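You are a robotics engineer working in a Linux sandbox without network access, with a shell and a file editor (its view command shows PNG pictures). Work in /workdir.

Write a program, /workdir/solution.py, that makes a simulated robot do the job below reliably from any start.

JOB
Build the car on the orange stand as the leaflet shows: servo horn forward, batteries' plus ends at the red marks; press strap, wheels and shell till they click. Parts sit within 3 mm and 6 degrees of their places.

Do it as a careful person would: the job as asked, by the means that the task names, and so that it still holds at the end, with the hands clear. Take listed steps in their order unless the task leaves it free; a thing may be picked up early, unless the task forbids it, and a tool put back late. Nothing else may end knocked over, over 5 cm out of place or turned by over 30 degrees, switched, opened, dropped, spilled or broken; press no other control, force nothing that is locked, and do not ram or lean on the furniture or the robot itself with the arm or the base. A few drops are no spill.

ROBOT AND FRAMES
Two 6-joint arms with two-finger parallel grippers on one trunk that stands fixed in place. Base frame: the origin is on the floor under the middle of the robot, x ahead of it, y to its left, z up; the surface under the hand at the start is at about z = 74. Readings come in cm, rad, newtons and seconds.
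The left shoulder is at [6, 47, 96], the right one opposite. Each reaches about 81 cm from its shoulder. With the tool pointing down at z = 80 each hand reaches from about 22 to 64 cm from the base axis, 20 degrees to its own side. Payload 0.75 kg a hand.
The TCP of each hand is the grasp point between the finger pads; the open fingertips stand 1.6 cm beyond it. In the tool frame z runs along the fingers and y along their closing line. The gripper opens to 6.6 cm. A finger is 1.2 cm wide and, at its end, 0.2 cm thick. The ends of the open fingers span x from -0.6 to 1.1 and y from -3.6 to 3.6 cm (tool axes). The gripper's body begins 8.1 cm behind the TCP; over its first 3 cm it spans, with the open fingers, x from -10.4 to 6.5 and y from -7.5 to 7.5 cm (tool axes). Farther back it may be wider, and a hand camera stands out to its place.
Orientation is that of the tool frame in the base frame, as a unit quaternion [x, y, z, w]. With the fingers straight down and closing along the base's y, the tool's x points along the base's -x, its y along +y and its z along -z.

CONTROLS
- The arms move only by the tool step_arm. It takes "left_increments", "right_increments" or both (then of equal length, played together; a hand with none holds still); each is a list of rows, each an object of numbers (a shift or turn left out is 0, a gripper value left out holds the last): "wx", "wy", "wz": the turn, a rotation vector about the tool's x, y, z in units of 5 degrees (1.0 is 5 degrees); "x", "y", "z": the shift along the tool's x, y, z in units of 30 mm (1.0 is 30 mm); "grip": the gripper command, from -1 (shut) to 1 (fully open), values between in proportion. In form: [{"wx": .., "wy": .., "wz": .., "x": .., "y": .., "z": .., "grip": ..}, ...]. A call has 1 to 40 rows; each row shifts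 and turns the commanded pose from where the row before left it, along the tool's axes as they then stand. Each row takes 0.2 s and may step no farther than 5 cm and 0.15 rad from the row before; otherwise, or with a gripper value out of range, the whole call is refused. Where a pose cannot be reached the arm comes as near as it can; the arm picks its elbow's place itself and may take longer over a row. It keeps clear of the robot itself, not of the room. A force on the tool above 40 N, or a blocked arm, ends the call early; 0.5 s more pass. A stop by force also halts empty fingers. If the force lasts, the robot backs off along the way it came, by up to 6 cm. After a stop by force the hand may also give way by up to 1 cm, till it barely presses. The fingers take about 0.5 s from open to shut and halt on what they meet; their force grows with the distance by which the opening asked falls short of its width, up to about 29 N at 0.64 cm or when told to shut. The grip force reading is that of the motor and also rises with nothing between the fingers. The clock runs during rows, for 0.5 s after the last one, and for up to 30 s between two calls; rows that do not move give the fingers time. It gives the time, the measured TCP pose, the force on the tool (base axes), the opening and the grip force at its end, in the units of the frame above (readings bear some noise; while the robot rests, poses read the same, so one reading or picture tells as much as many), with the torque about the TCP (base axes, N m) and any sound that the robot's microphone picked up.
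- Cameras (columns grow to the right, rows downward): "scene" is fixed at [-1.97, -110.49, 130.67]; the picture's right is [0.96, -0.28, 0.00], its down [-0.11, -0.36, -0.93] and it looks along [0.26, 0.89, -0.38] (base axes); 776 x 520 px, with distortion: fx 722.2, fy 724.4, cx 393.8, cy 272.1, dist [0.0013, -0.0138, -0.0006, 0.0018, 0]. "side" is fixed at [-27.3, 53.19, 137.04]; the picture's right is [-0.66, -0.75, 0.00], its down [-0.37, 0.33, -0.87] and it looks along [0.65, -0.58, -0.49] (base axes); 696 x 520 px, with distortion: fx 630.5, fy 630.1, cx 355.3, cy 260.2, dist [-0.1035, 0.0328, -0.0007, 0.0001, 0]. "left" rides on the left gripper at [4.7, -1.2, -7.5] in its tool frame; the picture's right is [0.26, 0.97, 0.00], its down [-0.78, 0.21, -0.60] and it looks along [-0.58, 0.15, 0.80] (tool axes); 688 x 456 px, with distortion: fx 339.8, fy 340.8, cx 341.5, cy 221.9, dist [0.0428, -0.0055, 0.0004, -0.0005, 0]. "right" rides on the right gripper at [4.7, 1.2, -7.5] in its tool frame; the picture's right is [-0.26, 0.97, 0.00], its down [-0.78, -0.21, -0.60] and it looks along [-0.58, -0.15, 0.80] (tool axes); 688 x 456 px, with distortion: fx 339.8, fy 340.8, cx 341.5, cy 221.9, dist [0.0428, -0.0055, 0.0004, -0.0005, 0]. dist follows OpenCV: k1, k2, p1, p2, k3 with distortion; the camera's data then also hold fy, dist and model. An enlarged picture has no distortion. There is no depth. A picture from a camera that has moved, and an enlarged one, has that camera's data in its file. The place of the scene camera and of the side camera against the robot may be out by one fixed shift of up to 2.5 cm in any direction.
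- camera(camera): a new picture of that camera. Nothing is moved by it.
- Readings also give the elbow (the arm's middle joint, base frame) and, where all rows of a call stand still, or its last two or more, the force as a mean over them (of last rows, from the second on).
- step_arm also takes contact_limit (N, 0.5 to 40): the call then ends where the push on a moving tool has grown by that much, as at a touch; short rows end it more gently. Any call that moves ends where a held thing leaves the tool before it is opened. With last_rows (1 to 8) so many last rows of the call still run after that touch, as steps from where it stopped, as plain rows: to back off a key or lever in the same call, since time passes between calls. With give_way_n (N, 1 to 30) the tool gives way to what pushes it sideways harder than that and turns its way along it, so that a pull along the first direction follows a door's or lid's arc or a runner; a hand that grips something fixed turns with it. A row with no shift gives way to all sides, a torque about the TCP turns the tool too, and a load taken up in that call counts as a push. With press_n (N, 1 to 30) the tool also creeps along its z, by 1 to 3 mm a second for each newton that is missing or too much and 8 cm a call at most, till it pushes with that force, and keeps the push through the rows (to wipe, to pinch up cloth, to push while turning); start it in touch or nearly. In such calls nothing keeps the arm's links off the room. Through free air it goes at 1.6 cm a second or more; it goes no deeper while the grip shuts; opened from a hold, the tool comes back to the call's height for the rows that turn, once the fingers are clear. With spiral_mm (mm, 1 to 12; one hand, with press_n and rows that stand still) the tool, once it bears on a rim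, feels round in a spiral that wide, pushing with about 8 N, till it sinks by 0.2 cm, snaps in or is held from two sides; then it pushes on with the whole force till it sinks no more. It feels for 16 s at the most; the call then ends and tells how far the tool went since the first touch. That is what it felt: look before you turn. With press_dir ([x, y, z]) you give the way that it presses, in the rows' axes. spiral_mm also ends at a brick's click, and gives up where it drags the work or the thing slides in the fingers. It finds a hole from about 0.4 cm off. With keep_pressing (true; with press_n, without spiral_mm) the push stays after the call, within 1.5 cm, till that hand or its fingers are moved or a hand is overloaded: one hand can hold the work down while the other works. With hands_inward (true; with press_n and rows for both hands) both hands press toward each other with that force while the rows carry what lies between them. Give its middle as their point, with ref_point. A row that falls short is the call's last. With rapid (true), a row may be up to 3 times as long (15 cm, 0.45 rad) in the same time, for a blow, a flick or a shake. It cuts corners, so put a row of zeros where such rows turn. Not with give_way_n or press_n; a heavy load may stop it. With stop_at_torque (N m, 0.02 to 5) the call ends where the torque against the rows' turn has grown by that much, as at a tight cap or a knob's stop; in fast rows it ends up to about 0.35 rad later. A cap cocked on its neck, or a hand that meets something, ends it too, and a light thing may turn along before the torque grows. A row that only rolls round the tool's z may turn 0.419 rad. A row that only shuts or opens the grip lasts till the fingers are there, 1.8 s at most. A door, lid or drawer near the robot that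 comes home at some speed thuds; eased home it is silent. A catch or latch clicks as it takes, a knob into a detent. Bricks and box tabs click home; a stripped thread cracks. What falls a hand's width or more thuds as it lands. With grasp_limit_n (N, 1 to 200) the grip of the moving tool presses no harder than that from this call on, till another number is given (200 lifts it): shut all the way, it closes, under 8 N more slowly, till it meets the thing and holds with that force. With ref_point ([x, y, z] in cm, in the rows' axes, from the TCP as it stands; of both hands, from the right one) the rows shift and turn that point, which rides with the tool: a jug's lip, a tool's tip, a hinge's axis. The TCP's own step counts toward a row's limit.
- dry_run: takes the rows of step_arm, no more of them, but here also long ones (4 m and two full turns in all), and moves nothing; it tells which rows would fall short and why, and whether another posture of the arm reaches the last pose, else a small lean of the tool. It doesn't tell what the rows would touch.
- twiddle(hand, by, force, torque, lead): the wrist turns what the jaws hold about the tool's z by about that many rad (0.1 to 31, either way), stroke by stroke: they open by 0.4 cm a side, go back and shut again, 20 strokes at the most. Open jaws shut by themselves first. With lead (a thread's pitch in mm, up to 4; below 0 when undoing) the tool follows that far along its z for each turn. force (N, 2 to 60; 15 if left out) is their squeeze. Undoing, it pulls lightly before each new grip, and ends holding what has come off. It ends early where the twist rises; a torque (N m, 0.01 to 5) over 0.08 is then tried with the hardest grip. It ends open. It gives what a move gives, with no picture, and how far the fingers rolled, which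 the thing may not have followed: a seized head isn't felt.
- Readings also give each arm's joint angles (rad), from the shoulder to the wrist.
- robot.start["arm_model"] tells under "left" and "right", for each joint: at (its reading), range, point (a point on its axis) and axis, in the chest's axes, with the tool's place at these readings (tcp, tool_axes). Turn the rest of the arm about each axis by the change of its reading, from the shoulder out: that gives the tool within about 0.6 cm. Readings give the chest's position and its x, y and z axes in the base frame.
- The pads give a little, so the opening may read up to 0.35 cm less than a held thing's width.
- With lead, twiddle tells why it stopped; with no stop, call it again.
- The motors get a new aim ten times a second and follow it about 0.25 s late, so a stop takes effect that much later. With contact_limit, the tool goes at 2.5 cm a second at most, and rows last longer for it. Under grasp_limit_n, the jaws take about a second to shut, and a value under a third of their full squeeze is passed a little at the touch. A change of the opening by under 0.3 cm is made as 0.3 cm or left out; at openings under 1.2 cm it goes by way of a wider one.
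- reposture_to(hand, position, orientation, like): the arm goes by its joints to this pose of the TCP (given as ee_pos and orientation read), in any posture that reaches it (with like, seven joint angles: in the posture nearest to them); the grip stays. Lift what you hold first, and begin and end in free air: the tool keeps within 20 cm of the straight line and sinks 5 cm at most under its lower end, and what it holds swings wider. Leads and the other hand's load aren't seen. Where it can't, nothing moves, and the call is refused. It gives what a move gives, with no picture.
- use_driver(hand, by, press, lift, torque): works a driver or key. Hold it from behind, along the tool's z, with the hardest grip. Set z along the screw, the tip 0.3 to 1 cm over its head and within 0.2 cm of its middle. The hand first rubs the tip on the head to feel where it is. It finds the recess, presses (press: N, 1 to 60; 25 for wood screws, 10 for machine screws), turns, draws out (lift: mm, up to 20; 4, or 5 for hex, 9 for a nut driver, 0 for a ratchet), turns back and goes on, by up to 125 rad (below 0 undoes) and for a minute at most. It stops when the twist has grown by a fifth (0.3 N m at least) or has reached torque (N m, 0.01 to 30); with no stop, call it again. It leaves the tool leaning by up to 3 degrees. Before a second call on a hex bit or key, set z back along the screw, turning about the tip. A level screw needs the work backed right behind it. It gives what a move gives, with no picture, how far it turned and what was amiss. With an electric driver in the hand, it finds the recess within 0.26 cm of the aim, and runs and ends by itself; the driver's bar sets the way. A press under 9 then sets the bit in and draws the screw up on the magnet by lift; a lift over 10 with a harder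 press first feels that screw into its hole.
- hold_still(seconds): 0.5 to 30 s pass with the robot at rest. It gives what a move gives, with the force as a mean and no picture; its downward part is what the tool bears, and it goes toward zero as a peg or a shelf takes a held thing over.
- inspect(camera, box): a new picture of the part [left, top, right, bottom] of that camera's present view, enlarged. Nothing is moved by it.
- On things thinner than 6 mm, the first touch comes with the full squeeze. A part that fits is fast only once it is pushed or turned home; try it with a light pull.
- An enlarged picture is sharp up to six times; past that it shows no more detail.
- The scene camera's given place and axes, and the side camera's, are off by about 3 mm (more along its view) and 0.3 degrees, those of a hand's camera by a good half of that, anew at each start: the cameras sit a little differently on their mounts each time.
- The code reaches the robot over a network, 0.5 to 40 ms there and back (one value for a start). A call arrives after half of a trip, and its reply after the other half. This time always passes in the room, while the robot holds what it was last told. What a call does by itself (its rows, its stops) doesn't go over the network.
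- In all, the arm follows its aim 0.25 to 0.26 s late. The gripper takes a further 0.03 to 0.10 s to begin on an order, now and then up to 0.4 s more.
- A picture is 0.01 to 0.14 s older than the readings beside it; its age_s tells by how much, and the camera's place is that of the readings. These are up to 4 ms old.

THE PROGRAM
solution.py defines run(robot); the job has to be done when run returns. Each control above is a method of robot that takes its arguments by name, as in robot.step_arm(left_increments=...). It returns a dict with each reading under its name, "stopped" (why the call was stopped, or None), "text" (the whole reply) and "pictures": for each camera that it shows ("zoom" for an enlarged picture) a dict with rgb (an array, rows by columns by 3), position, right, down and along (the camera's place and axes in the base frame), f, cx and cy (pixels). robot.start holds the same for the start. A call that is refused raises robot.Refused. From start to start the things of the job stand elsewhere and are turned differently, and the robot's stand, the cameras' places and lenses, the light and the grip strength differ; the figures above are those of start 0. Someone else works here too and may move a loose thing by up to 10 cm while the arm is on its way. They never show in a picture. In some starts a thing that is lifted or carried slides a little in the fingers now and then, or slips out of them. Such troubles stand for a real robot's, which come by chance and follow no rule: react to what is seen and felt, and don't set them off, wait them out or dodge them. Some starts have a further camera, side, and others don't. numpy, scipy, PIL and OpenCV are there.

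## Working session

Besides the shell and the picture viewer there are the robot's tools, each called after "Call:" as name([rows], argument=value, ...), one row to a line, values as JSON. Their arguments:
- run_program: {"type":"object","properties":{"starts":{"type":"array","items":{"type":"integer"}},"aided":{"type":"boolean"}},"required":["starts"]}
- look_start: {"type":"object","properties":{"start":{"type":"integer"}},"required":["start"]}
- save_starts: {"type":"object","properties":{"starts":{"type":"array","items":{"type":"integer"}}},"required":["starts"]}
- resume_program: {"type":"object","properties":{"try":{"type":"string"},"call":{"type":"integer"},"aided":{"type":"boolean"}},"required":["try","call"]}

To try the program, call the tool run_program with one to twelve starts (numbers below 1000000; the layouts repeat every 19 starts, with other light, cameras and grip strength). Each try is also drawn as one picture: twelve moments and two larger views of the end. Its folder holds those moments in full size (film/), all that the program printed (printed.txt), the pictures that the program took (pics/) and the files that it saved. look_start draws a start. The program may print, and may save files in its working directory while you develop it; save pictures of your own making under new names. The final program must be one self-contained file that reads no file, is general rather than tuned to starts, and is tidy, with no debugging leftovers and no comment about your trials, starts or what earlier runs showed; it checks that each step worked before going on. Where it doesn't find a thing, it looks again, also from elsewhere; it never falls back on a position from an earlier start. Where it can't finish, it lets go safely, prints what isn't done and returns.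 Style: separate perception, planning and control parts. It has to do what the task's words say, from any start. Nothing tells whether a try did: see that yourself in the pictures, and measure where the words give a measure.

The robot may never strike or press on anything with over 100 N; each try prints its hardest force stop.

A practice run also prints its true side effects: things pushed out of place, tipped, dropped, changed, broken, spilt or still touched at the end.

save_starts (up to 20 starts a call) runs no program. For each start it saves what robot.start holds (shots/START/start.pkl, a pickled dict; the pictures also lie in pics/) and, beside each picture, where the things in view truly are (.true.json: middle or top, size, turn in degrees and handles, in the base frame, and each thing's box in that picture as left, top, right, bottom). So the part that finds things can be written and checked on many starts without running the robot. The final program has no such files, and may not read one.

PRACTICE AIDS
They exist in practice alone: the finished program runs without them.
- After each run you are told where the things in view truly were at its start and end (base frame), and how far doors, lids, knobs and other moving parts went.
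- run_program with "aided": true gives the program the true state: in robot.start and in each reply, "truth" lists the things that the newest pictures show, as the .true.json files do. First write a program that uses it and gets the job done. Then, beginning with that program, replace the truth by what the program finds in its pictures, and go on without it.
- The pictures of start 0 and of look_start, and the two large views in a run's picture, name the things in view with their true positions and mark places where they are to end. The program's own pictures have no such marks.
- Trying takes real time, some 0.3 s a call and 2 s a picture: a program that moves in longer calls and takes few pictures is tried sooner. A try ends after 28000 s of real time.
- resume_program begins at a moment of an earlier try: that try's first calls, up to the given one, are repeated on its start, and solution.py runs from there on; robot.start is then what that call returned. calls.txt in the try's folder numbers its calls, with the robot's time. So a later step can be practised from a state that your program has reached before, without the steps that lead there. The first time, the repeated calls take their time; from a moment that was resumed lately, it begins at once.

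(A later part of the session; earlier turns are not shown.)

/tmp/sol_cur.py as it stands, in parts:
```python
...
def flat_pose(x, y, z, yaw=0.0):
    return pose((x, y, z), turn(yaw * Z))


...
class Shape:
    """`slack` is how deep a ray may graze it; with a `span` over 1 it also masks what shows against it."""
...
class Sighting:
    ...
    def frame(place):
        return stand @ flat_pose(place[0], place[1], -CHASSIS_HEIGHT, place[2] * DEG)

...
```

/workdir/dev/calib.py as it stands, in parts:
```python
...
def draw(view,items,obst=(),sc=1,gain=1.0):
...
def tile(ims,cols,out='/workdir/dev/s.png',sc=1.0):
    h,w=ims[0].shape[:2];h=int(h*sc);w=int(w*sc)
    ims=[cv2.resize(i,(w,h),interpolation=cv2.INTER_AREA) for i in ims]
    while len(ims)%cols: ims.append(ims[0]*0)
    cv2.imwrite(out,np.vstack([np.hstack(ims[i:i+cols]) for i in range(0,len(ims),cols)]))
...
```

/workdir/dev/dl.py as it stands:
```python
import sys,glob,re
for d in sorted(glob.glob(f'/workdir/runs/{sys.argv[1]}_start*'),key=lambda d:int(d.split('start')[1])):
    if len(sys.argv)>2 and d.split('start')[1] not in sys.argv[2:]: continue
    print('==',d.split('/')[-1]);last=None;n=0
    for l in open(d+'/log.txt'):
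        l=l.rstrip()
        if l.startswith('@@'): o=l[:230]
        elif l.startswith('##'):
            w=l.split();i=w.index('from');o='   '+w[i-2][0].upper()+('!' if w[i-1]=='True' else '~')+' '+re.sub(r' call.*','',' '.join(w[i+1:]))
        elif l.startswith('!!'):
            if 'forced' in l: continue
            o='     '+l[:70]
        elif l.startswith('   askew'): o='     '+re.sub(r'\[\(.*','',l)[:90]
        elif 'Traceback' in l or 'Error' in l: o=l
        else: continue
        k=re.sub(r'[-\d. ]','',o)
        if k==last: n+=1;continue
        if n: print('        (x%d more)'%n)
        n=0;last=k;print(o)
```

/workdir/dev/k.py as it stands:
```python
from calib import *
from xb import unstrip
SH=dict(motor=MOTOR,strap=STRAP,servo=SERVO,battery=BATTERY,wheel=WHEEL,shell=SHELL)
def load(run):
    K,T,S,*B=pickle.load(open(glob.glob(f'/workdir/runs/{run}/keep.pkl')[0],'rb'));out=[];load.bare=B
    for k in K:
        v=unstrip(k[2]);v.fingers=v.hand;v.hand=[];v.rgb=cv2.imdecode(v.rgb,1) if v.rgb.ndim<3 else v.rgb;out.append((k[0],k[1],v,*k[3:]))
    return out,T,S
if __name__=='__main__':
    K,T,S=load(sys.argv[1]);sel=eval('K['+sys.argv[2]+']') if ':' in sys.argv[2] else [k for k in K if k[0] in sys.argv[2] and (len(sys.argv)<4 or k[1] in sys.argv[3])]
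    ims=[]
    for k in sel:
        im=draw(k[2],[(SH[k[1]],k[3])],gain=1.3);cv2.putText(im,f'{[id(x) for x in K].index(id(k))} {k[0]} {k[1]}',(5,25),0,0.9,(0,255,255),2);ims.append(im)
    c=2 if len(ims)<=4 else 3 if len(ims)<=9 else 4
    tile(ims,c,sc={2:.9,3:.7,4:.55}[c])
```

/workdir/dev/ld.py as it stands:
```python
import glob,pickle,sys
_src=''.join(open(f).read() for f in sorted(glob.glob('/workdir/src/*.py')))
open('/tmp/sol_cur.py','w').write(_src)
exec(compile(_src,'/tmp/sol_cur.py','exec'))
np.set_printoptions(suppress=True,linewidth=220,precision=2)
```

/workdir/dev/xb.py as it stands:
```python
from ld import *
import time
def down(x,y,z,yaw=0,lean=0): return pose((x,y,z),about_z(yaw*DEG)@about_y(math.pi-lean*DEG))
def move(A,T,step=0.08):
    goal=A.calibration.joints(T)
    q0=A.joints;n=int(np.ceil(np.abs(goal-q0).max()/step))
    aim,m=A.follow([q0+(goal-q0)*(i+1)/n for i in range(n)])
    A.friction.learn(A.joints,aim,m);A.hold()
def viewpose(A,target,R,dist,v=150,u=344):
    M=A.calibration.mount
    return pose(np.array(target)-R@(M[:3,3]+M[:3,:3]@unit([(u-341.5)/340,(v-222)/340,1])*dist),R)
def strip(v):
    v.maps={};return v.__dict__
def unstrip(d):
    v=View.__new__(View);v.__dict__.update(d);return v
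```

Call:
run_program(starts=[6,8,4,15], aided=true)

```text
start 6: the program ran to its end; ended at 319 s after 209 calls; force stops 0; side effects: none; picture: runs/042_start6/film.png
truly, at the start (base frame, cm): club motor middle [29.3, -9.3, 74.8], turned 150.0 degrees; steering servo middle [36.9, -4.7, 74.9], turned -153.0 degrees; race battery middle [43.5, -29.6, 74.9], turned 90.0 degrees; race battery middle [43.5, -33.8, 74.9], turned 90.0 degrees; race battery middle [43.5, -38.0, 74.9], turned 90.0 degrees; race battery middle [43.5, -42.2, 74.9], turned 90.0 degrees; motor strap middle [45.0, -23.0, 74.6], turned -62.0 degrees; race wheel middle [29.5, -29.7, 75.6], turned 0.0 degrees; race wheel middle [29.5, -34.3, 75.6], turned 0.0 degrees; race wheel middle [29.5, 4.3, 75.6], turned 180.0 degrees; race wheel middle [29.5, -0.3, 75.6], turned 180.0 degrees; blue body shell middle [37.2, 14.9, 75.9], turned -127.0 degrees; model car leaflet middle [55.8, -8.6, 88.3], turned -90.0 degrees
truly, at the end (base frame, cm): club motor middle [29.3, -9.3, 74.8], turned 150.0 degrees; steering servo middle [34.0, -15.0, 80.2], turned 90.0 degrees; race battery middle [43.5, -29.6, 74.9], turned 90.0 degrees; race battery middle [43.5, -33.8, 74.9], turned 90.0 degrees; race battery middle [43.5, -38.0, 74.9], turned 90.0 degrees; race battery middle [43.5, -42.2, 74.9], turned 90.0 degrees; motor strap middle [41.8, -15.0, 80.4], turned -90.0 degrees; race wheel middle [29.5, -29.7, 75.6], turned 0.0 degrees; race wheel middle [29.5, -34.3, 75.6], turned 0.0 degrees; race wheel middle [29.5, 4.3, 75.6], turned 180.0 degrees; race wheel middle [29.5, -0.3, 75.6], turned 180.0 degrees; blue body shell middle [37.2, 14.9, 75.9], turned -127.0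 degrees; white paint pot middle [53.8, -62.8, 76.2], turned -87.0 degrees; red paint pot middle [58.5, -60.5, 76.2], turned -110.0 degrees; green paint pot middle [53.0, -68.0, 76.2], turned -85.0 degrees; blue paint pot middle [59.2, -65.0, 76.2], turned -115.0 degrees
The car is built.
time 185 sim 319.3 moves 4 setbacks 2 MB 289

start 8: the program ran to its end; ended at 586 s after 306 calls; force stops 0; side effects: none; picture: runs/042_start8/film.png
truly, at the start (base frame, cm): club motor middle [41.3, -19.2, 74.8], turned 170.0 degrees; steering servo middle [29.7, -9.3, 74.9], turned -11.0 degrees; race battery middle [48.5, -24.6, 74.9], turned 90.0 degrees; race battery middle [48.5, -28.8, 74.9], turned 90.0 degrees; race battery middle [48.5, -33.0, 74.9], turned 90.0 degrees; race battery middle [48.5, -37.2, 74.9], turned 90.0 degrees; motor strap middle [36.9, 21.2, 74.6], turned -129.0 degrees; race wheel middle [34.5, -24.7, 75.6], turned 0.0 degrees; race wheel middle [34.5, -29.3, 75.6], turned 0.0 degrees; race wheel middle [34.5, 9.3, 75.6], turned 180.0 degrees; race wheel middle [34.5, 4.7, 75.6], turned 180.0 degrees; blue body shell middle [46.8, 25.8, 75.9], turned 30.0 degrees; model car leaflet middle [61.0, -7.1, 88.3], turned -90.0 degrees
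truly, at the end (base frame, cm): club motor middle [34.7, -18.1, 74.8], turned 167.0 degrees; steering servo middle [29.7, -9.3, 74.9], turned -11.0 degrees; race battery middle [48.5, -24.6, 74.9], turned 90.0 degrees; race battery middle [48.5, -28.8, 74.9], turned 90.0 degrees; race battery middle [48.5, -33.0, 74.9], turned 90.0 degrees; race battery middle [48.5, -37.2, 74.9], turned 90.0 degrees; motor strap middle [36.9, 21.2, 74.6], turned -129.0 degrees; race wheel middle [39.1, -13.0, 80.0], turned 0.0 degrees; race wheel middle [48.5, -13.0, 80.0], turned 0.0 degrees; race wheel middle [48.5, -7.0, 80.0], turned -180.0 degrees; race wheel middle [39.1, -7.0, 80.0], turned 180.0 degrees; blue body shell middle [46.8, 25.8, 75.9], turned 30.0 degrees; white paint pot middle [58.8, -57.8, 76.2], turned -87.0 degrees; green paint pot middle [58.0, -63.0, 76.2], turned -85.0 degrees; red paint pot middle [63.5, -55.5, 76.2], turned -110.0 degrees; junior prize cup middle [51.5, -77.5, 78.9], turned -81.0 degrees
The car is built.
time 357 sim 586.2 moves 13 setbacks 8 MB 250

start 4: the program ran to its end; ended at 427 s after 176 calls; force stops 0; side effects: none; picture: runs/042_start4/film.png
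truly, at the start (base frame, cm): club motor middle [27.8, 23.4, 74.8], turned -47.0 degrees; steering servo middle [39.9, 9.2, 74.9], turned -14.0 degrees; race battery middle [43.5, -19.6, 74.9], turned 90.0 degrees; race battery middle [43.5, -23.8, 74.9], turned 90.0 degrees; race battery middle [43.5, -28.0, 74.9], turned 90.0 degrees; race battery middle [43.5, -32.2, 74.9], turned 90.0 degrees; motor strap middle [26.9, -1.1, 74.6], turned -51.0 degrees; race wheel middle [29.5, -19.7, 75.6], turned 0.0 degrees; race wheel middle [29.5, -24.3, 75.6], turned 0.0 degrees; race wheel middle [29.5, 14.3, 75.6], turned -180.0 degrees; race wheel middle [29.5, 9.7, 75.6], turned -180.0 degrees; blue body shell middle [46.4, 27.0, 75.9], turned 107.0 degrees; model car leaflet middle [55.8, -5.7, 88.3], turned -91.0 degrees
truly, at the end (base frame, cm): club motor middle [27.8, 23.4, 74.8], turned -47.0 degrees; steering servo middle [38.4, 14.3, 74.9], turned 42.0 degrees; race battery middle [43.5, -19.6, 74.9], turned 90.0 degrees; race battery middle [43.5, -23.8, 74.9], turned 90.0 degrees; race battery middle [43.5, -28.0, 74.9], turned 90.0 degrees; race battery middle [43.5, -32.2, 74.9], turned 90.0 degrees; motor strap middle [26.9, -1.1, 74.6], turned -51.0 degrees; race wheel middle [29.5, -19.7, 75.6], turned 0.0 degrees; race wheel middle [29.5, -24.3, 75.6], turned 0.0 degrees; race wheel middle [29.5, 14.3, 75.6], turned -180.0 degrees; race wheel middle [29.5, 9.7, 75.6], turned -180.0 degrees; blue body shell middle [38.7, 7.2, 75.8], turned -97.0 degrees; white paint pot middle [53.8, -52.8, 76.2], turned -87.0 degrees; green paint pot middle [53.0, -58.0, 76.2], turned -85.0 degrees; junior prize cup middle [46.5, -72.5, 78.9], turned -81.0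 degrees; red paint pot middle [58.5, -50.5, 76.2], turned -110.0 degrees
Stopped: body shell: there is no clear way for the hand
Not done: body shell
time 327 sim 427.2 moves 14 setbacks 13 MB 278

start 15: the program ran to its end; ended at 1160 s after 691 calls; force stops 1, the hardest at 51 N; side effects: none; picture: runs/042_start15/film.png
truly, at the start (base frame, cm): club motor middle [26.8, 20.1, 74.8], turned -81.0 degrees; steering servo middle [29.4, -0.8, 74.9], turned 119.0 degrees; race battery middle [43.5, -24.6, 74.9], turned 90.0 degrees; race battery middle [43.5, -28.8, 74.9], turned 90.0 degrees; race battery middle [43.5, -33.0, 74.9], turned 90.0 degrees; race battery middle [43.5, -37.2, 74.9], turned 90.0 degrees; motor strap middle [37.3, -1.7, 74.6], turned -47.0 degrees; race wheel middle [29.5, -24.7, 75.6], turned 0.0 degrees; race wheel middle [29.5, -29.3, 75.6], turned 0.0 degrees; race wheel middle [29.5, 9.3, 75.6], turned 180.0 degrees; race wheel middle [29.5, 4.7, 75.6], turned 180.0 degrees; blue body shell middle [36.2, 34.7, 75.9], turned -73.0 degrees; model car leaflet middle [56.4, -6.0, 88.3], turned -89.0 degrees
truly, at the end (base frame, cm): club motor middle [26.8, 20.1, 74.8], turned -81.0 degrees; steering servo middle [29.4, -0.8, 74.9], turned 119.0 degrees; race battery middle [43.5, -24.6, 74.9], turned 90.0 degrees; race battery middle [43.5, -28.8, 74.9], turned 90.0 degrees; race battery middle [43.5, -33.0, 74.9], turned 90.0 degrees; race battery middle [43.5, -37.2, 74.9], turned 90.0 degrees; motor strap middle [37.3, -1.7, 74.6], turned -47.0 degrees; race wheel middle [34.1, -13.0, 80.0], turned 0.0 degrees; race wheel middle [43.5, -7.0, 80.0], turned 0.0 degrees; race wheel middle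 [34.1, -7.0, 80.0], turned 180.0 degrees; race wheel middle [43.5, -13.0, 80.0], turned 0.0 degrees; blue body shell middle [36.2, 34.7, 75.9], turned -73.0 degrees; white paint pot middle [53.8, -57.8, 76.2], turned -87.0 degrees; green paint pot middle [53.0, -63.0, 76.2], turned -85.0 degrees; red paint pot middle [58.5, -55.5, 76.2], turned -110.0 degrees; blue paint pot middle [59.2, -60.0, 76.2], turned -115.0 degrees
The car is built.
time 876 sim 1160.1 moves 8 setbacks 8 MB 328
```

```bash
cd /workdir; python dev/dl.py 042 | cut -c1-220
```

```text
== 042_start4
@@ cfg 4 {'only': ['shell'], 'times': 4, 'limit': 4, 'modes': ('late', 'carry'), 'seed': 3}
   L~ [48.84 26.97 74. ] to [38. 3. 74.] cost 4.51
   R! [38. 3. 74.] to [41.21 -5. 79.24] cost 2.38
@@ drop body shell carry tool [ 0.99 -0.02  6.09] [(-5.0, 12.2, 1.8, 178, -97.0)] t 107
        askew shell [41.25  7.13 77.85] yaw 177 up -1.00  0.52 0.78 0.98 
        askew flat [41.22  7.3  77.58] yaw -8 up -0.98  0.49 0.71 0.94 False
        askew shell None 
        askew shell [40.67  7.27 77.79] yaw -7 up -1.00  0.62 0.71 1.00 
        askew flat [41.65  7.23 77.58] yaw -7 up -0.98  0.47 0.74 0.97 False
   L~ [40.67 7.27 77.79] to [51.91 38.5 80.49] cost 40.55
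     !! Lost the shell is not where it was call 75
        askew shell [41.06  7.3  77.65] yaw -7 up -1.00  0.79 0.73 1.00 
        askew flat [40.07  7.33 77.58] yaw -6 up -0.98  0.52 0.66 0.99 False
   L~ [41.06 7.3 77.65] to [34.11 33.05 80.49] cost 40.98
     !! Lost the shell is not where it was call 79
        askew shell [41.05  7.29 77.52] yaw -7 up -1.00  0.77 0.72 0.98 
        askew flat [40.91  7.2  77.58] yaw -7 up -0.98  0.52 0.71 1.00 False
   L~ [41.05 7.29 77.52] to [47.39 20.95 80.49] cost 44.24
     !! Setback there is no clear way for the hand call 82
   L~ [41.05 7.29 77.52] to [47.39 20.95 80.49] cost 44.24
     !! Setback there is no clear way for the hand call 82
   L~ [41.05 7.29 77.52] to [47.39 20.95 80.49] cost 44.24
     !! Setback there is no clear way for the hand call 82
   L~ [41.05 7.29 77.52] to [47.39 20.95 80.49] cost 44.24
     !! Setback there is no clear way for the hand call 82
   L~ [41.05 7.29 77.52] to [47.39 20.95 80.49] cost 44.24
     !! Setback there is no clear way for the hand call 82
   L~ [41.05 7.29 77.52] to [47.39 20.95 80.49] cost 44.24
     !! Setback there is no clear way for the hand call 82
   L~ [41.05 7.29 77.52] to [47.39 20.95 80.49] cost 44.24
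     !! Setback there is no clear way for the hand call 82
   L~ [41.05 7.29 77.52] to [47.39 20.95 80.49] cost 44.24
     !! Setback there is no clear way for the hand call 82
   L~ [41.05 7.29 77.52] to [47.39 20.95 80.49] cost 44.24
     !! Setback there is no clear way for the hand call 82
   L~ [41.05 7.29 77.52] to [47.39 20.95 80.49] cost 44.24
     !! Setback there is no clear way for the hand call 82
== 042_start6
@@ cfg 6 {'only': ['servo', 'strap'], 'times': 2, 'limit': 5, 'modes': ('late', 'hover', 'carry'), 'seed': 3}
   R! [ 45.51 -24.97 74.63] to [ 42.23 -16.93 80.4 ] cost 3.49
@@ drop motor strap hover tool [ 3.06 -0.05  2.35] [(3.1, 0.0, 6.5, 0, -87.0)] t 69
        askew strap [ 42.33 -16.94  80.51] yaw -177 up 1.00  0.95 0.93 1.00 
   R! [ 42.33 -16.94 80.51] to [ 42.26 -16.97 80.42] cost 0.10
        (x1 more)
@@ drop steering servo carry tool [-2.57  7.63 -2.43] [(-2.6, 8.0, 0.9, 0, 116.0)] t 119
   R! [36.71 -8.83 74.85] to [ 34.51 -16.98 80.12] cost 0.10
@@ drop steering servo hover tool [-4.67 -0.05  1.59] [(-4.7, 0.0, 6.5, 10, 90.0)] t 147
== 042_start8
@@ cfg 8 {'only': ['wheel'], 'times': 1, 'limit': 7, 'modes': ('late', 'hover', 'carry'), 'seed': 3}
   R! [ 33.97 -23.65 75.63] to [ 38.61 -12. 80.05] cost 1.36
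@@ drop front left wheel carry tool [-4.61 -4.62  2.17] [(-4.6, -4.5, 1.3, 90, -1.0), (-9.2, -19.3, 1.6, 90, 0.0), (-9.2, 19.3, 1.6, 90, 180.0), (-9.2, 14.7, 1.6, 90, 180.0)] t 61
   R! [ 38.67 -13.47 75.24] to [ 38.61 -12. 80.05] cost 1.56
     !! Setback the wheel has moved call 27
   R! [ 38.64 -13.53 75.24] to [ 38.61 -12. 80.05] cost 1.93
     !! Setback the wheel has moved call 29
   R! [ 38.65 -13.53 75.24] to [ 38.61 -12. 80.05] cost 1.43
        (x1 more)
@@ drop rear left wheel late tool [ 4.73 -4.34  1.99] [(-4.6, -3.0, 6.0, 90, 0.0), (3.7, -6.1, 1.3, 90, -1.0), (-9.2, 19.3, 1.6, 90, 180.0), (-9.2, 14.7, 1.6, 90, 180.0)] t 138
   R! [ 46.95 -15.12 75.24] to [ 48.02 -12.01 80.06] cost 0.14
        (x1 more)
@@ drop front right wheel carry tool [-4.65  4.51  1.92] [(-4.6, -3.0, 6.0, 90, 0.0), (4.8, -3.0, 6.0, 90, 0.0), (-9.2, 19.3, 1.6, 90, 180.0), (-4.9, 5.9, 1.3, 90, 180.0)] t 191
   R! [38.27 -3.11 75.24] to [38.58 -5.99 80.04] cost 1.23
     !! Setback the wheel has moved call 107
   R! [38.29 -3.04 75.24] to [38.58 -5.99 80.04] cost 1.14
        (x1 more)
@@ drop rear right wheel hover tool [4.82 4.17 0.65] [(-4.6, -3.0, 6.0, 90, 0.0), (4.8, -3.0, 6.0, 90, 0.0), (4.8, 4.4, 1.3, 90, -180.0), (-4.6, 3.0, 6.0, 90, 180.0)] t 260
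   L~ [48.01 -4.56 75.24] to [30.5 -1.5 75.24] cost 8.50
   R! [30.5 -1.5 75.24] to [47.99 -5.99 80.05] cost 1.40
     !! Setback the wheel has moved call 172
   R! [30.14 -1.34 75.24] to [47.99 -5.99 80.05] cost 0.88
== 042_start15
@@ cfg 15 {'only': ['wheel'], 'times': 1, 'limit': 7, 'modes': ('late', 'carry'), 'seed': 4}
   R! [ 30.01 -23.65 75.63] to [ 34.51 -11.99 80.06] cost 1.34
@@ drop front left wheel carry tool [-5.19 -6.58  0.02] [(-6.0, -8.9, 1.3, 90, -2.0), (-9.2, -19.3, 1.6, 90, 0.0), (-9.2, 19.3, 1.6, 90, 180.0), (-9.2, 14.7, 1.6, 90, 180.0)] t 65
   R! [ 33.22 -17.93 75.24] to [ 34.51 -11.99 80.06] cost 1.34
        (x1 more)
@@ drop rear left wheel carry tool [ -3.16 -13.7   -1.69] [(-4.6, -3.0, 6.0, 90, 0.0), (9.5, -3.7, 1.2, 90, -135.0), (-9.2, 19.3, 1.6, 90, 180.0), (-9.2, 14.7, 1.6, 90, 180.0)] t 118
        askew wheel None 
        askew wheel [ 49.25 -12.78  74.92] yaw -109 up 0.74  0.39 0.95 0.95 
        askew flat [ 48.96 -12.77  74.49] yaw -72 up 0.00  0.36 0.91 0.98 False
        askew wheel [ 39.34 -11.04  79.1 ] yaw -159 up 0.37  0.29 0.20 0.02 
        (x1 more)
        askew flat [ 48.96 -12.75  74.49] yaw 51 up -0.00  0.37 0.91 0.98 True
        askew wheel None 
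        askew wheel [49.24 -3.62 75.36] yaw 86 up 0.87  0.35 0.12 1.00 
        askew flat [50.77 -4.55 74.49] yaw 95 up -0.00  0.55 0.35 0.26 True
        askew wheel None 
        askew wheel [ 58.18 -56.66  75.85] yaw 168 up 0.87  0.33 0.65 1.00 
        askew flat [ 58.41 -57.24  74.49] yaw -6 up -0.00  0.29 0.31 1.00 False
        askew wheel [ 64.87 -55.77  74.79] yaw 99 up 0.55  0.05 0.51 1.00 
        askew flat [ 65.44 -55.95  74.49] yaw -131 up -0.00  0.04 0.43 1.00 False
     !! Interrupted stopped in row 21 (right hand): the force on the tool p
   R! [29.98 5.7 75.63] to [ 43.96 -11.98 80.04] cost 0.54
   L! [29.98 10.3 75.63] to [34.54 -5.98 80.05] cost 2.85
@@ drop front right wheel late tool [-4.54  4.51  2.02] [(-4.6, -3.0, 6.0, 90, 0.0), (9.5, -3.7, 1.2, 90, -135.0), (-4.9, 6.7, 1.3, 90, -177.0), (4.8, -3.0, 6.0, 90, 0.0)] t 266
        askew wheel None 
        askew wheel [33.05 -0.73 78.08] yaw -145 up 0.70  0.32 -0.10 0.93 
        askew flat [34.01 -2.13 75.24] yaw 176 up 1.00  0.40 0.53 0.11 True
        askew wheel None 
        (x2 more)
        askew wheel [ 65.03 -56.06  74.48] yaw -99 up 0.18  0.05 0.99 1.00 
        askew flat [ 65.23 -56.4   74.49] yaw -71 up 0.00  0.05 0.98 1.00 True
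        askew wheel None 
        (x1 more)
        askew wheel [36.93 -9.89 80.22] yaw -157 up 1.00  0.27 0.99 1.00 
        (x1 more)
        askew wheel None 
        askew wheel [ 49.23 -12.8   74.9 ] yaw -157 up 0.57  0.38 0.94 0.95 
        askew flat [ 48.99 -12.87  74.49] yaw -167 up -0.00  0.38 0.89 0.97 True
        askew wheel [ 63.98 -29.46  75.87] yaw 80 up 1.00  0.08 0.33 1.00 
        askew flat [ 64.68 -28.17  75.24] yaw 85 up 1.00  0.09 0.68 1.00 True
   R! [34.28 -2.26 75.24] to [34.54 -5.98 80.05] cost 1.13
        askew wheel [49.33 -6.22 75.15] yaw -79 up 0.76  0.39 0.16 1.00 
        askew flat [50.86 -7.4  74.49] yaw 44 up 0.00  0.62 0.57 0.20 True
        askew wheel [42.26 -8.75 79.64] yaw -136 up 0.51  0.41 0.99 0.97 
        askew wheel None 
        (x1 more)
        askew wheel [ 49.12 -12.79  75.11] yaw 21 up 0.50  0.29 0.87 0.97 
        askew flat [ 49.16 -13.12  74.49] yaw 23 up 0.00  0.34 0.77 0.91 True
        askew wheel [ 39.47 -11.31  79.27] yaw 83 up 0.83  0.29 0.93 0.58 
        askew wheel None 
        (x4 more)
        askew wheel [50.02  8.94 76.79] yaw 99 up 0.95  0.40 0.60 0.69 
        askew flat [51.98  9.11 74.49] yaw 132 up 0.00  0.00 0.00 0.00 False
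        askew wheel [ 65.23 -27.16  75.06] yaw 100 up 0.52  0.07 0.89 0.96 
        askew flat [ 65.55 -27.13  74.49] yaw -138 up 0.00  0.08 0.88 0.98 True
        askew wheel [ 58.62 -56.66  75.35] yaw 156 up 0.93  0.43 0.83 1.00 
        askew flat [ 58.44 -57.22  74.49] yaw 175 up -0.00  0.34 0.71 1.00 False
     !! Setback no wheel can be reached call 199
        askew wheel None 
        askew wheel [42.14 -8.69 79.78] yaw -137 up 0.47  0.34 0.98 0.96 
        askew wheel None 
        (x1 more)
        askew wheel [ 49.1  -13.03  75.14] yaw -66 up 0.79  0.27 0.86 0.98 
        askew flat [ 48.58 -13.37  75.24] yaw -16 up 1.00  0.27 0.87 1.00 True
        askew wheel [48.98 -0.62 77.3 ] yaw 41 up 0.03  0.17 -0.32 1.00 
        askew flat [50.74  0.47 74.49] yaw 164 up -0.00  0.62 0.28 0.27 True
        askew wheel [ 49.24 -12.96  74.73] yaw 7 up 0.30  0.31 0.90 0.93 
        askew flat [ 48.97 -12.77  74.49] yaw 14 up 0.00  0.42 0.86 0.97 True
        askew wheel None 
        askew wheel [49.14 -3.02 77.29] yaw 0 up 0.89  0.30 -0.21 0.94 
        askew flat [50.78 -3.03 74.49] yaw 16 up -0.00  0.65 0.34 0.27 True
        askew wheel None 
        askew wheel [ 63.79 -29.91  75.64] yaw 84 up 0.95  0.11 0.98 1.00 
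        askew flat [ 64.65 -28.71  75.24] yaw -82 up 1.00  0.08 0.30 1.00 False
        askew wheel [ 49.21 -12.75  75.02] yaw -134 up 0.65  0.34 0.95 0.97 
        askew flat [ 48.96 -12.8   74.49] yaw 149 up 0.00  0.38 0.92 0.97 True
     !! Setback no wheel can be reached call 219
        askew wheel [48.79 -2.17 76.34] yaw 120 up 1.00  0.21 0.14 1.00 
        askew flat [50.56 -0.97 74.49] yaw 178 up 0.00  0.16 0.55 0.32 True
        askew wheel None 
        askew wheel [49.64  9.15 76.65] yaw -87 up 0.85  0.43 0.56 0.90 
        askew flat [52.02  9.18 74.49] yaw 27 up 0.00  0.00 0.00 0.00 False
        askew wheel [ 49.23 -12.9   74.94] yaw 135 up 0.77  0.24 0.92 0.93 
        askew flat [ 49.33 -12.89  74.49] yaw -89 up 0.00  0.30 0.89 0.85 True
        askew wheel [ 38.22 -12.85  81.6 ] yaw 38 up 1.00  0.22 0.36 0.93 
        (x1 more)
        askew flat [50.89 -1.31 75.24] yaw 90 up 1.00  0.00 -0.30 0.35 False
        askew wheel None 
        (x2 more)
        askew wheel [49.13 -4.86 76.23] yaw 3 up 1.00  0.14 -0.24 0.94 
        askew flat [50.84 -5.3  74.49] yaw -122 up -0.00  0.69 0.26 0.26 True
        askew wheel None 
        (x1 more)
     !! Setback no wheel can be reached call 239
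        askew wheel None 
        askew wheel [42.22 -8.52 79.85] yaw 8 up 0.63  0.33 0.96 0.99 
        askew wheel None 
        (x1 more)
   R! [ 48.71 -12.74 75.24] to [43.98 -5.96 80.05] cost 2.60
@@ drop rear right wheel carry tool [ 8.61 -4.3   5.33] [(-4.6, -3.0, 6.0, 90, 0.0), (8.6, -4.3, 1.3, 90, -134.0), (-4.6, 3.0, 6.0, 90, 180.0), (4.8, -3.0, 6.0, 90, 0.0)] t 823
   R! [ 47.84 -13.32 75.24] to [43.98 -5.96 80.05] cost 2.32
```

```bash
cd /workdir; grep -n -B8 "!! Interrupted stopped in row 21" runs/042_start15/log.txt | cut -c1-200; cat > dev/o10.py <<'EOF'
from xb import *
K,T,stand,bare=pickle.load(open(f'/workdir/runs/042_start15/keep.pkl','rb'))
for i,t in enumerate(T):
    if t[3]['stopped']:
        for j in (i-2,i-1,i):
            s,rows,_,r,aim,tool=T[j]
            print(j,s,len(rows),r['t'],r['stopped'],tool[:3,3],tool[:3,2],r[s+'_force'],r[s+'_elbow'],r.get('heard'), r[('left' if s=='right' else 'right')+'_ee_pos'])
EOF
dev/r o10.py; sed -n '/@@ drop front left/,/grasp/p' runs/042_start8/log.txt | cut -c1-150; sed -n '/@@ drop rear right/,$p' runs/042_start15/log.txt | grep -v settle | cut -c1-150;  sed -n '/@@ drop/,$p' runs/042_start4/log.txt | head -32| cut -c1-150
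```

```text
83-   askew flat [ 58.41 -57.24  74.49] yaw -6 up -0.00  0.29 0.31 1.00 False
84-   askew wheel [ 64.87 -55.77  74.79] yaw 99 up 0.55  0.05 0.51 1.00 [([34.1, -13.0, 80.0], 90, 0.0), ([48.2, -13.7, 75.2], 90, -135.0), ([29.5, 9.3, 75.6], 90, 180.0), ([29.5, 4.7, 75.6], 90, 180.
85-   askew flat [ 65.44 -55.95  74.49] yaw -131 up -0.00  0.04 0.43 1.00 False
86- search ['wheel'] [ 24. -39.] right True
87-   see wheel [ 65.47 -50.15  74.49] yaw 129 up -0.00  0.09 0.87 1.00
88-   see wheel [ 65.52 -27.24  74.49] yaw 60 up -0.00  0.09 0.99 0.97
89-   see wheel [ 59.21 -26.9   74.49] yaw -83 up 0.00  0.33 0.57 0.73
90-   see wheel [ 59.15 -55.84  74.49] yaw -38 up -0.00  0.55 0.76 1.00
91:!! Interrupted stopped in row 21 (right hand): the force on the tool passed its limit at 51 N (the readings are from after the stop); the commanded pose is now the measured one call 77
74 right 9 267.1 None [ 55.28 -52.98  91.15] [ 0.21  0.   -0.98] [9.8, -2.2, 2.1] [22.9, -49.71, 121.41] None [29.86, 45.13, 98.67]
75 right 31 276.1 None [ 19.18 -37.9   91.17] [ 0. -0. -1.] [2.8, -1.1, 0.2] [-4.4, -53.1, 124.09] None [29.86, 45.13, 98.67]
76 right 26 284.6 stopped in row 21 (right hand): the force on the tool passed its limit at 51 N (the readings are from after the stop); the commanded pose is now the measured one [ 53.52 -43.01  95.  ] [-0.02  0.   -1.  ] [-2.3, -0.2, 5.7] [24.6, -45.9, 120.3] None [29.86, 45.13, 98.67]
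@@ drop front left wheel carry tool [-4.61 -4.62  2.17] [(-4.6, -4.5, 1.3, 90, -1.0), (-9.2, -19.3, 1.6, 90, 0.0), (-9.2, 19.3, 1.6, 90, 180.0), (-9.2
!! Interrupted forced drop call 24
 search ['wheel'] [ 38.6 -13.3] right True
   see wheel [ 38.67 -13.47  75.24] yaw 178 up 1.00  0.99 0.86 1.00
## front left wheel right True from [ 38.67 -13.47  75.24] to [ 38.61 -12.    80.05] cost 1.56 call 26
   see wheel [ 38.64 -13.53  75.24] yaw 179 up 1.00  0.93 0.76 0.78
   spokes 1.18 -4.29
!! Setback the wheel has moved call 27
## front left wheel right True from [ 38.64 -13.53  75.24] to [ 38.61 -12.    80.05] cost 1.93 call 28
   see wheel [ 38.65 -13.53  75.24] yaw 0 up 1.00  0.97 0.82 0.94
   spokes -0.02 3.23
!! Setback the wheel has moved call 29
## front left wheel right True from [ 38.65 -13.53  75.24] to [ 38.61 -12.    80.05] cost 1.43 call 30
   see wheel [ 38.62 -13.54  75.23] yaw 179 up 1.00  0.96 0.75 0.85
   spokes -0.54 -4.18
    settle [-0.11 -0.05 -0.01]
    settle [-0.12 -0.06 -0.01]
  grasp 2.39 2.48 from 3.08 [-0.12 -0.07 -0.02]
@@ drop rear right wheel carry tool [ 8.61 -4.3   5.33] [(-4.6, -3.0, 6.0, 90, 0.0), (8.6, -4.3, 1.3, 90, -134.0), (-4.6, 3.0, 6.0, 90, 180.0), (4.8, 
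!! Interrupted forced drop call 259
 search ['wheel'] [ 47.71 -13.46] right True
   see wheel [ 47.84 -13.32  75.24] yaw -134 up 1.00  0.89 0.96 1.00
   spokes -0.64 -12.09
## rear right wheel right True from [ 47.84 -13.32  75.24] to [43.98 -5.96 80.05] cost 2.32 call 261
   see wheel [ 47.78 -13.33  75.23] yaw -134 up 1.00  0.94 0.94 1.00
   spokes 0.77 4.44
  grasp 2.39 2.48 from 4.28 [-0.11  0.05 -0.04]
  route 2 66 [79.9 84.9 84.8 84.8 84.7 84.8 84.8 84.9 83.2]
  hold [ 0.03 -0.01  0.19] [-0.1   0.35  0.41] 0.95 0.72 1.00
   spokes 1.02 4.34
  stand [ 0.   -0.09 -0.04] -0.03 0.76
  room 0.61 0.49
    peck [-0.    0.16  0.04] [array([-0.03, -0.07, -0.02]), array([ 0.  , -0.03, -0.06])]
    push [-0.02  0.13  0.06] [-3.8, 1.7, -3.8] 
    press 8 [-0.04  0.11  0.07] [-2.2, 4.9, -5.3] 
    press 11 [0.   0.03 0.03] [8.0, 19.5, -3.6] snap
@@ drop body shell carry tool [ 0.99 -0.02  6.09] [(-5.0, 12.2, 1.8, 178, -97.0)] t 107
!! Interrupted forced drop call 65
 search ['shell'] [41.21 -5.04] right True
   see shell [40.27  7.37 77.58] yaw -12 up -0.98  0.80 0.74 0.52
   askew shell [41.25  7.13 77.85] yaw 177 up -1.00  0.52 0.78 0.98 [([38.7, 7.2, 75.8], 178, -97.0)]
   askew flat [41.22  7.3  77.58] yaw -8 up -0.98  0.49 0.71 0.94 False
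 search ['shell'] [34.  -3.5] right True
   see shell [39.85  7.52 77.58] yaw -11 up -0.98  0.74 0.90 0.27
   askew shell None [([38.7, 7.2, 75.8], 178, -97.0)]
 search ['shell'] [38.5  5. ] right True
   see shell [41.95  7.28 77.58] yaw 176 up -0.98  0.47 0.72 0.99
   askew shell [40.67  7.27 77.79] yaw -7 up -1.00  0.62 0.71 1.00 [([38.7, 7.2, 75.8], 178, -97.0)]
   askew flat [41.65  7.23 77.58] yaw -7 up -0.98  0.47 0.74 0.97 False
## body shell left False from [40.67  7.27 77.79] to [51.91 38.5  80.49] cost 40.55 call 72
   see shell [45.2   7.49 77.58] yaw -10 up -0.98  0.25 0.97 0.76
!! Lost the shell is not where it was call 75
 search ['shell'] [40.71  7.25] left True
   see shell [40.92  7.23 77.58] yaw -7 up -0.98  0.74 0.70 1.00
   askew shell [41.06  7.3  77.65] yaw -7 up -1.00  0.79 0.73 1.00 [([38.7, 7.2, 75.8], 178, -97.0)]
   askew flat [40.07  7.33 77.58] yaw -6 up -0.98  0.52 0.66 0.99 False
## body shell left False from [41.06  7.3  77.65] to [34.11 33.05 80.49] cost 40.98 call 78
   see shell [41.46  7.37 77.66] yaw -6 up -1.00  0.38 0.73 0.85
!! Lost the shell is not where it was call 79
 search ['shell'] [41.12  7.17] left True
   see shell [40.22  7.31 77.58] yaw -7 up -0.98  0.69 0.68 0.97
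   askew shell [41.05  7.29 77.52] yaw -7 up -1.00  0.77 0.72 0.98 [([38.7, 7.2, 75.8], 178, -97.0)]
   askew flat [40.91  7.2  77.58] yaw -7 up -0.98  0.52 0.71 1.00 False
## body shell left False from [41.05  7.29 77.52] to [47.39 20.95 80.49] cost 44.24 call 82
!! Setback there is no clear way for the hand call 82
## body shell left False from [41.05  7.29 77.52] to [47.39 20.95 80.49] cost 44.24 call 82
!! Setback there is no clear way for the hand call 82
## body shell left False from [41.05  7.29 77.52] to [47.39 20.95 80.49] cost 44.24 call 82
```

```bash
cd /workdir; cat > dev/o10.py <<'EOF'
from k import *
K,T,S=load('042_start4')
ks=[k for k in K if k[0]=='identify' and k[1]=='shell'][-4:]
ims=[draw(k[2],[(SHELL,k[3])],gain=1.3) for k in ks[:3]]
K,T,S=load('042_start15')
ks=[k for k in K if k[1]=='wheel' and k[0] in('identify',) and np.linalg.norm(k[4][:2]-(49,-12.8))<2.5]
print(len(ks),[(k[3][:3,3],k[2].frame[:3,3]) for k in ks])
ims+=[draw(k[2],[(WHEEL,k[3]),(LEAFLET,S@flat_pose(10.17,4,-5.25))],gain=1.3) for k in ks[:5]]
ks=[k for k in K if k[0]=='search' and k[3][0,3]>55 or k[0]=='search' and k[3][1,3]<-30]
ims+=[draw(k[2],[(Shape([box((25,26),(-60,60),(-5.25,20))]),S)],gain=1.3) for k in ks[:1]]
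tile(ims,3,sc=.7)
EOF
dev/r o10.py; grep leaflet runs/042_start15/log.txt; grep "see wheel \[ *4[89]\|see wheel \[ *50" runs/042_start15/log.txt
```

```text
15 [(array([ 48.92, -12.91,  75.24]), array([ 26.82, -20.15, 104.24])), (array([ 48.83, -12.85,  75.24]), array([ 17.35, -17.6 , 100.48])), (array([ 48.13, -13.26,  75.24]), array([ 17.35,  -3.97, 100.38])), (array([ 48.8 , -12.82,  75.24]), array([  9.43, -17.04, 100.45])), (array([ 49.  , -12.86,  75.24]), array([ 34.84, -15.15, 100.35])), (array([ 48.19, -13.06,  75.24]), array([ 11.91,  -8.61, 100.39])), (array([ 49.25, -12.88,  75.24]), array([ 35.28, -15.13, 100.3 ])), (array([ 48.2 , -12.58,  75.24]), array([ 11.93,  -7.97, 100.36])), (array([ 48.7 , -12.9 ,  75.24]), array([ 11.43, -20.97, 100.27])), (array([ 49.05, -12.67,  74.49]), array([ 35.36, -13.59, 100.37])), (array([ 48.3 , -12.9 ,  75.24]), array([ 11.88,  -8.44, 100.34])), (array([ 48.71, -12.74,  75.24]), array([ 35.28, -13.53, 100.25])), (array([ 48.64, -12.77,  75.23]), array([ 46.45, -20.98,  85.17])), (array([ 47.84, -13.32,  75.24]), array([ 33.06, -11.08, 108.65])), (array([ 47.78, -13.33,  75.23]), array([ 46.78, -20.69,  86.14]))]
leaflet [10.75  3.5 ] 0.75
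   see wheel [ 48.92 -12.91  75.24] yaw -86 up 1.00  0.46 0.88 0.94
   see wheel [ 48.83 -12.85  75.24] yaw -94 up 1.00  0.45 0.93 0.95
   see wheel [50.77 -1.24 74.49] yaw -170 up -0.00  0.77 0.29 0.24
   see wheel [ 48.13 -13.26  75.24] yaw 165 up 1.00  0.51 0.87 0.83
   see wheel [50.78 -1.49 74.49] yaw 82 up -0.00  0.76 0.55 0.27
   see wheel [50.76 -4.16 74.49] yaw 102 up 0.00  0.76 0.41 0.28
   see wheel [50.78 -3.84 74.49] yaw 23 up 0.00  0.75 0.35 0.27
   see wheel [50.75  2.5  74.49] yaw -139 up -0.00  0.83 0.30 0.26
   see wheel [ 48.8  -12.82  75.24] yaw 112 up 1.00  0.48 0.91 0.90
   see wheel [50.82 -4.23 74.49] yaw 163 up 0.00  0.81 0.27 0.25
   see wheel [50.81 -0.75 74.49] yaw 96 up 0.00  0.87 0.46 0.24
   see wheel [ 49.   -12.86  75.24] yaw 64 up 1.00  0.36 0.91 1.00
   see wheel [50.78 -1.82 74.49] yaw -120 up -0.00  0.75 0.51 0.27
   see wheel [50.64 10.13 74.49] yaw 107 up -0.00  0.75 0.36 0.26
   see wheel [ 48.19 -13.06  75.24] yaw 68 up 1.00  0.41 0.79 0.76
   see wheel [50.76 -0.77 74.49] yaw 95 up -0.00  0.75 0.32 0.26
   see wheel [50.91 -2.9  74.49] yaw -47 up 0.00  0.85 0.48 0.23
   see wheel [50.71  9.89 74.49] yaw 120 up -0.00  0.82 0.41 0.24
   see wheel [50.75 -1.4  74.49] yaw 89 up -0.00  0.77 0.27 0.26
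   see wheel [50.85 -1.17 74.49] yaw 128 up -0.00  0.88 0.45 0.24
   see wheel [ 49.25 -12.88  75.24] yaw 111 up 1.00  0.30 0.91 1.00
   see wheel [50.76 -1.99 74.49] yaw 128 up 0.00  0.77 0.31 0.27
   see wheel [ 48.2  -12.58  75.24] yaw -101 up 1.00  0.62 0.94 0.48
   see wheel [50.83 -4.04 74.49] yaw -14 up -0.00  0.77 0.33 0.26
   see wheel [50.86 -2.71 74.49] yaw -26 up 0.00  0.88 0.36 0.24
   see wheel [50.62 11.12 74.49] yaw -3 up -0.00  0.80 0.31 0.26
   see wheel [ 48.7  -12.9   75.24] yaw -108 up 1.00  0.42 0.91 0.93
   see wheel [50.84 -2.98 74.49] yaw 179 up -0.00  0.71 0.76 0.23
   see wheel [50.84 -2.41 74.49] yaw -17 up 0.00  0.85 0.48 0.25
   see wheel [50.63 10.1  74.49] yaw 152 up 0.00  0.82 0.31 0.26
   see wheel [ 49.05 -12.67  74.49] yaw -142 up -0.00  0.46 0.83 0.93
   see wheel [50.78 -3.14 74.49] yaw -120 up 0.00  0.77 0.38 0.27
   see wheel [50.65  9.1  74.49] yaw -60 up -0.00  0.83 0.35 0.26
   see wheel [50.85 -2.61 74.49] yaw -97 up 0.00  0.77 0.37 0.24
   see wheel [ 48.3  -12.9   75.24] yaw 119 up 1.00  0.48 0.88 0.66
   see wheel [50.8  -3.78 74.49] yaw -47 up -0.00  0.76 0.56 0.27
   see wheel [50.69  8.15 74.49] yaw -59 up 0.00  0.84 0.40 0.25
   see wheel [50.67 -0.27 74.49] yaw -38 up 0.00  0.60 0.37 0.25
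   see wheel [50.8  -2.68 74.49] yaw 0 up 0.00  0.77 0.30 0.25
   see wheel [50.74 -1.38 74.49] yaw 11 up -0.00  0.78 0.57 0.27
   see wheel [ 48.71 -12.74  75.24] yaw 43 up 1.00  0.83 0.97 1.00
   see wheel [ 48.64 -12.77  75.23] yaw -135 up 1.00  0.98 0.92 1.00
```

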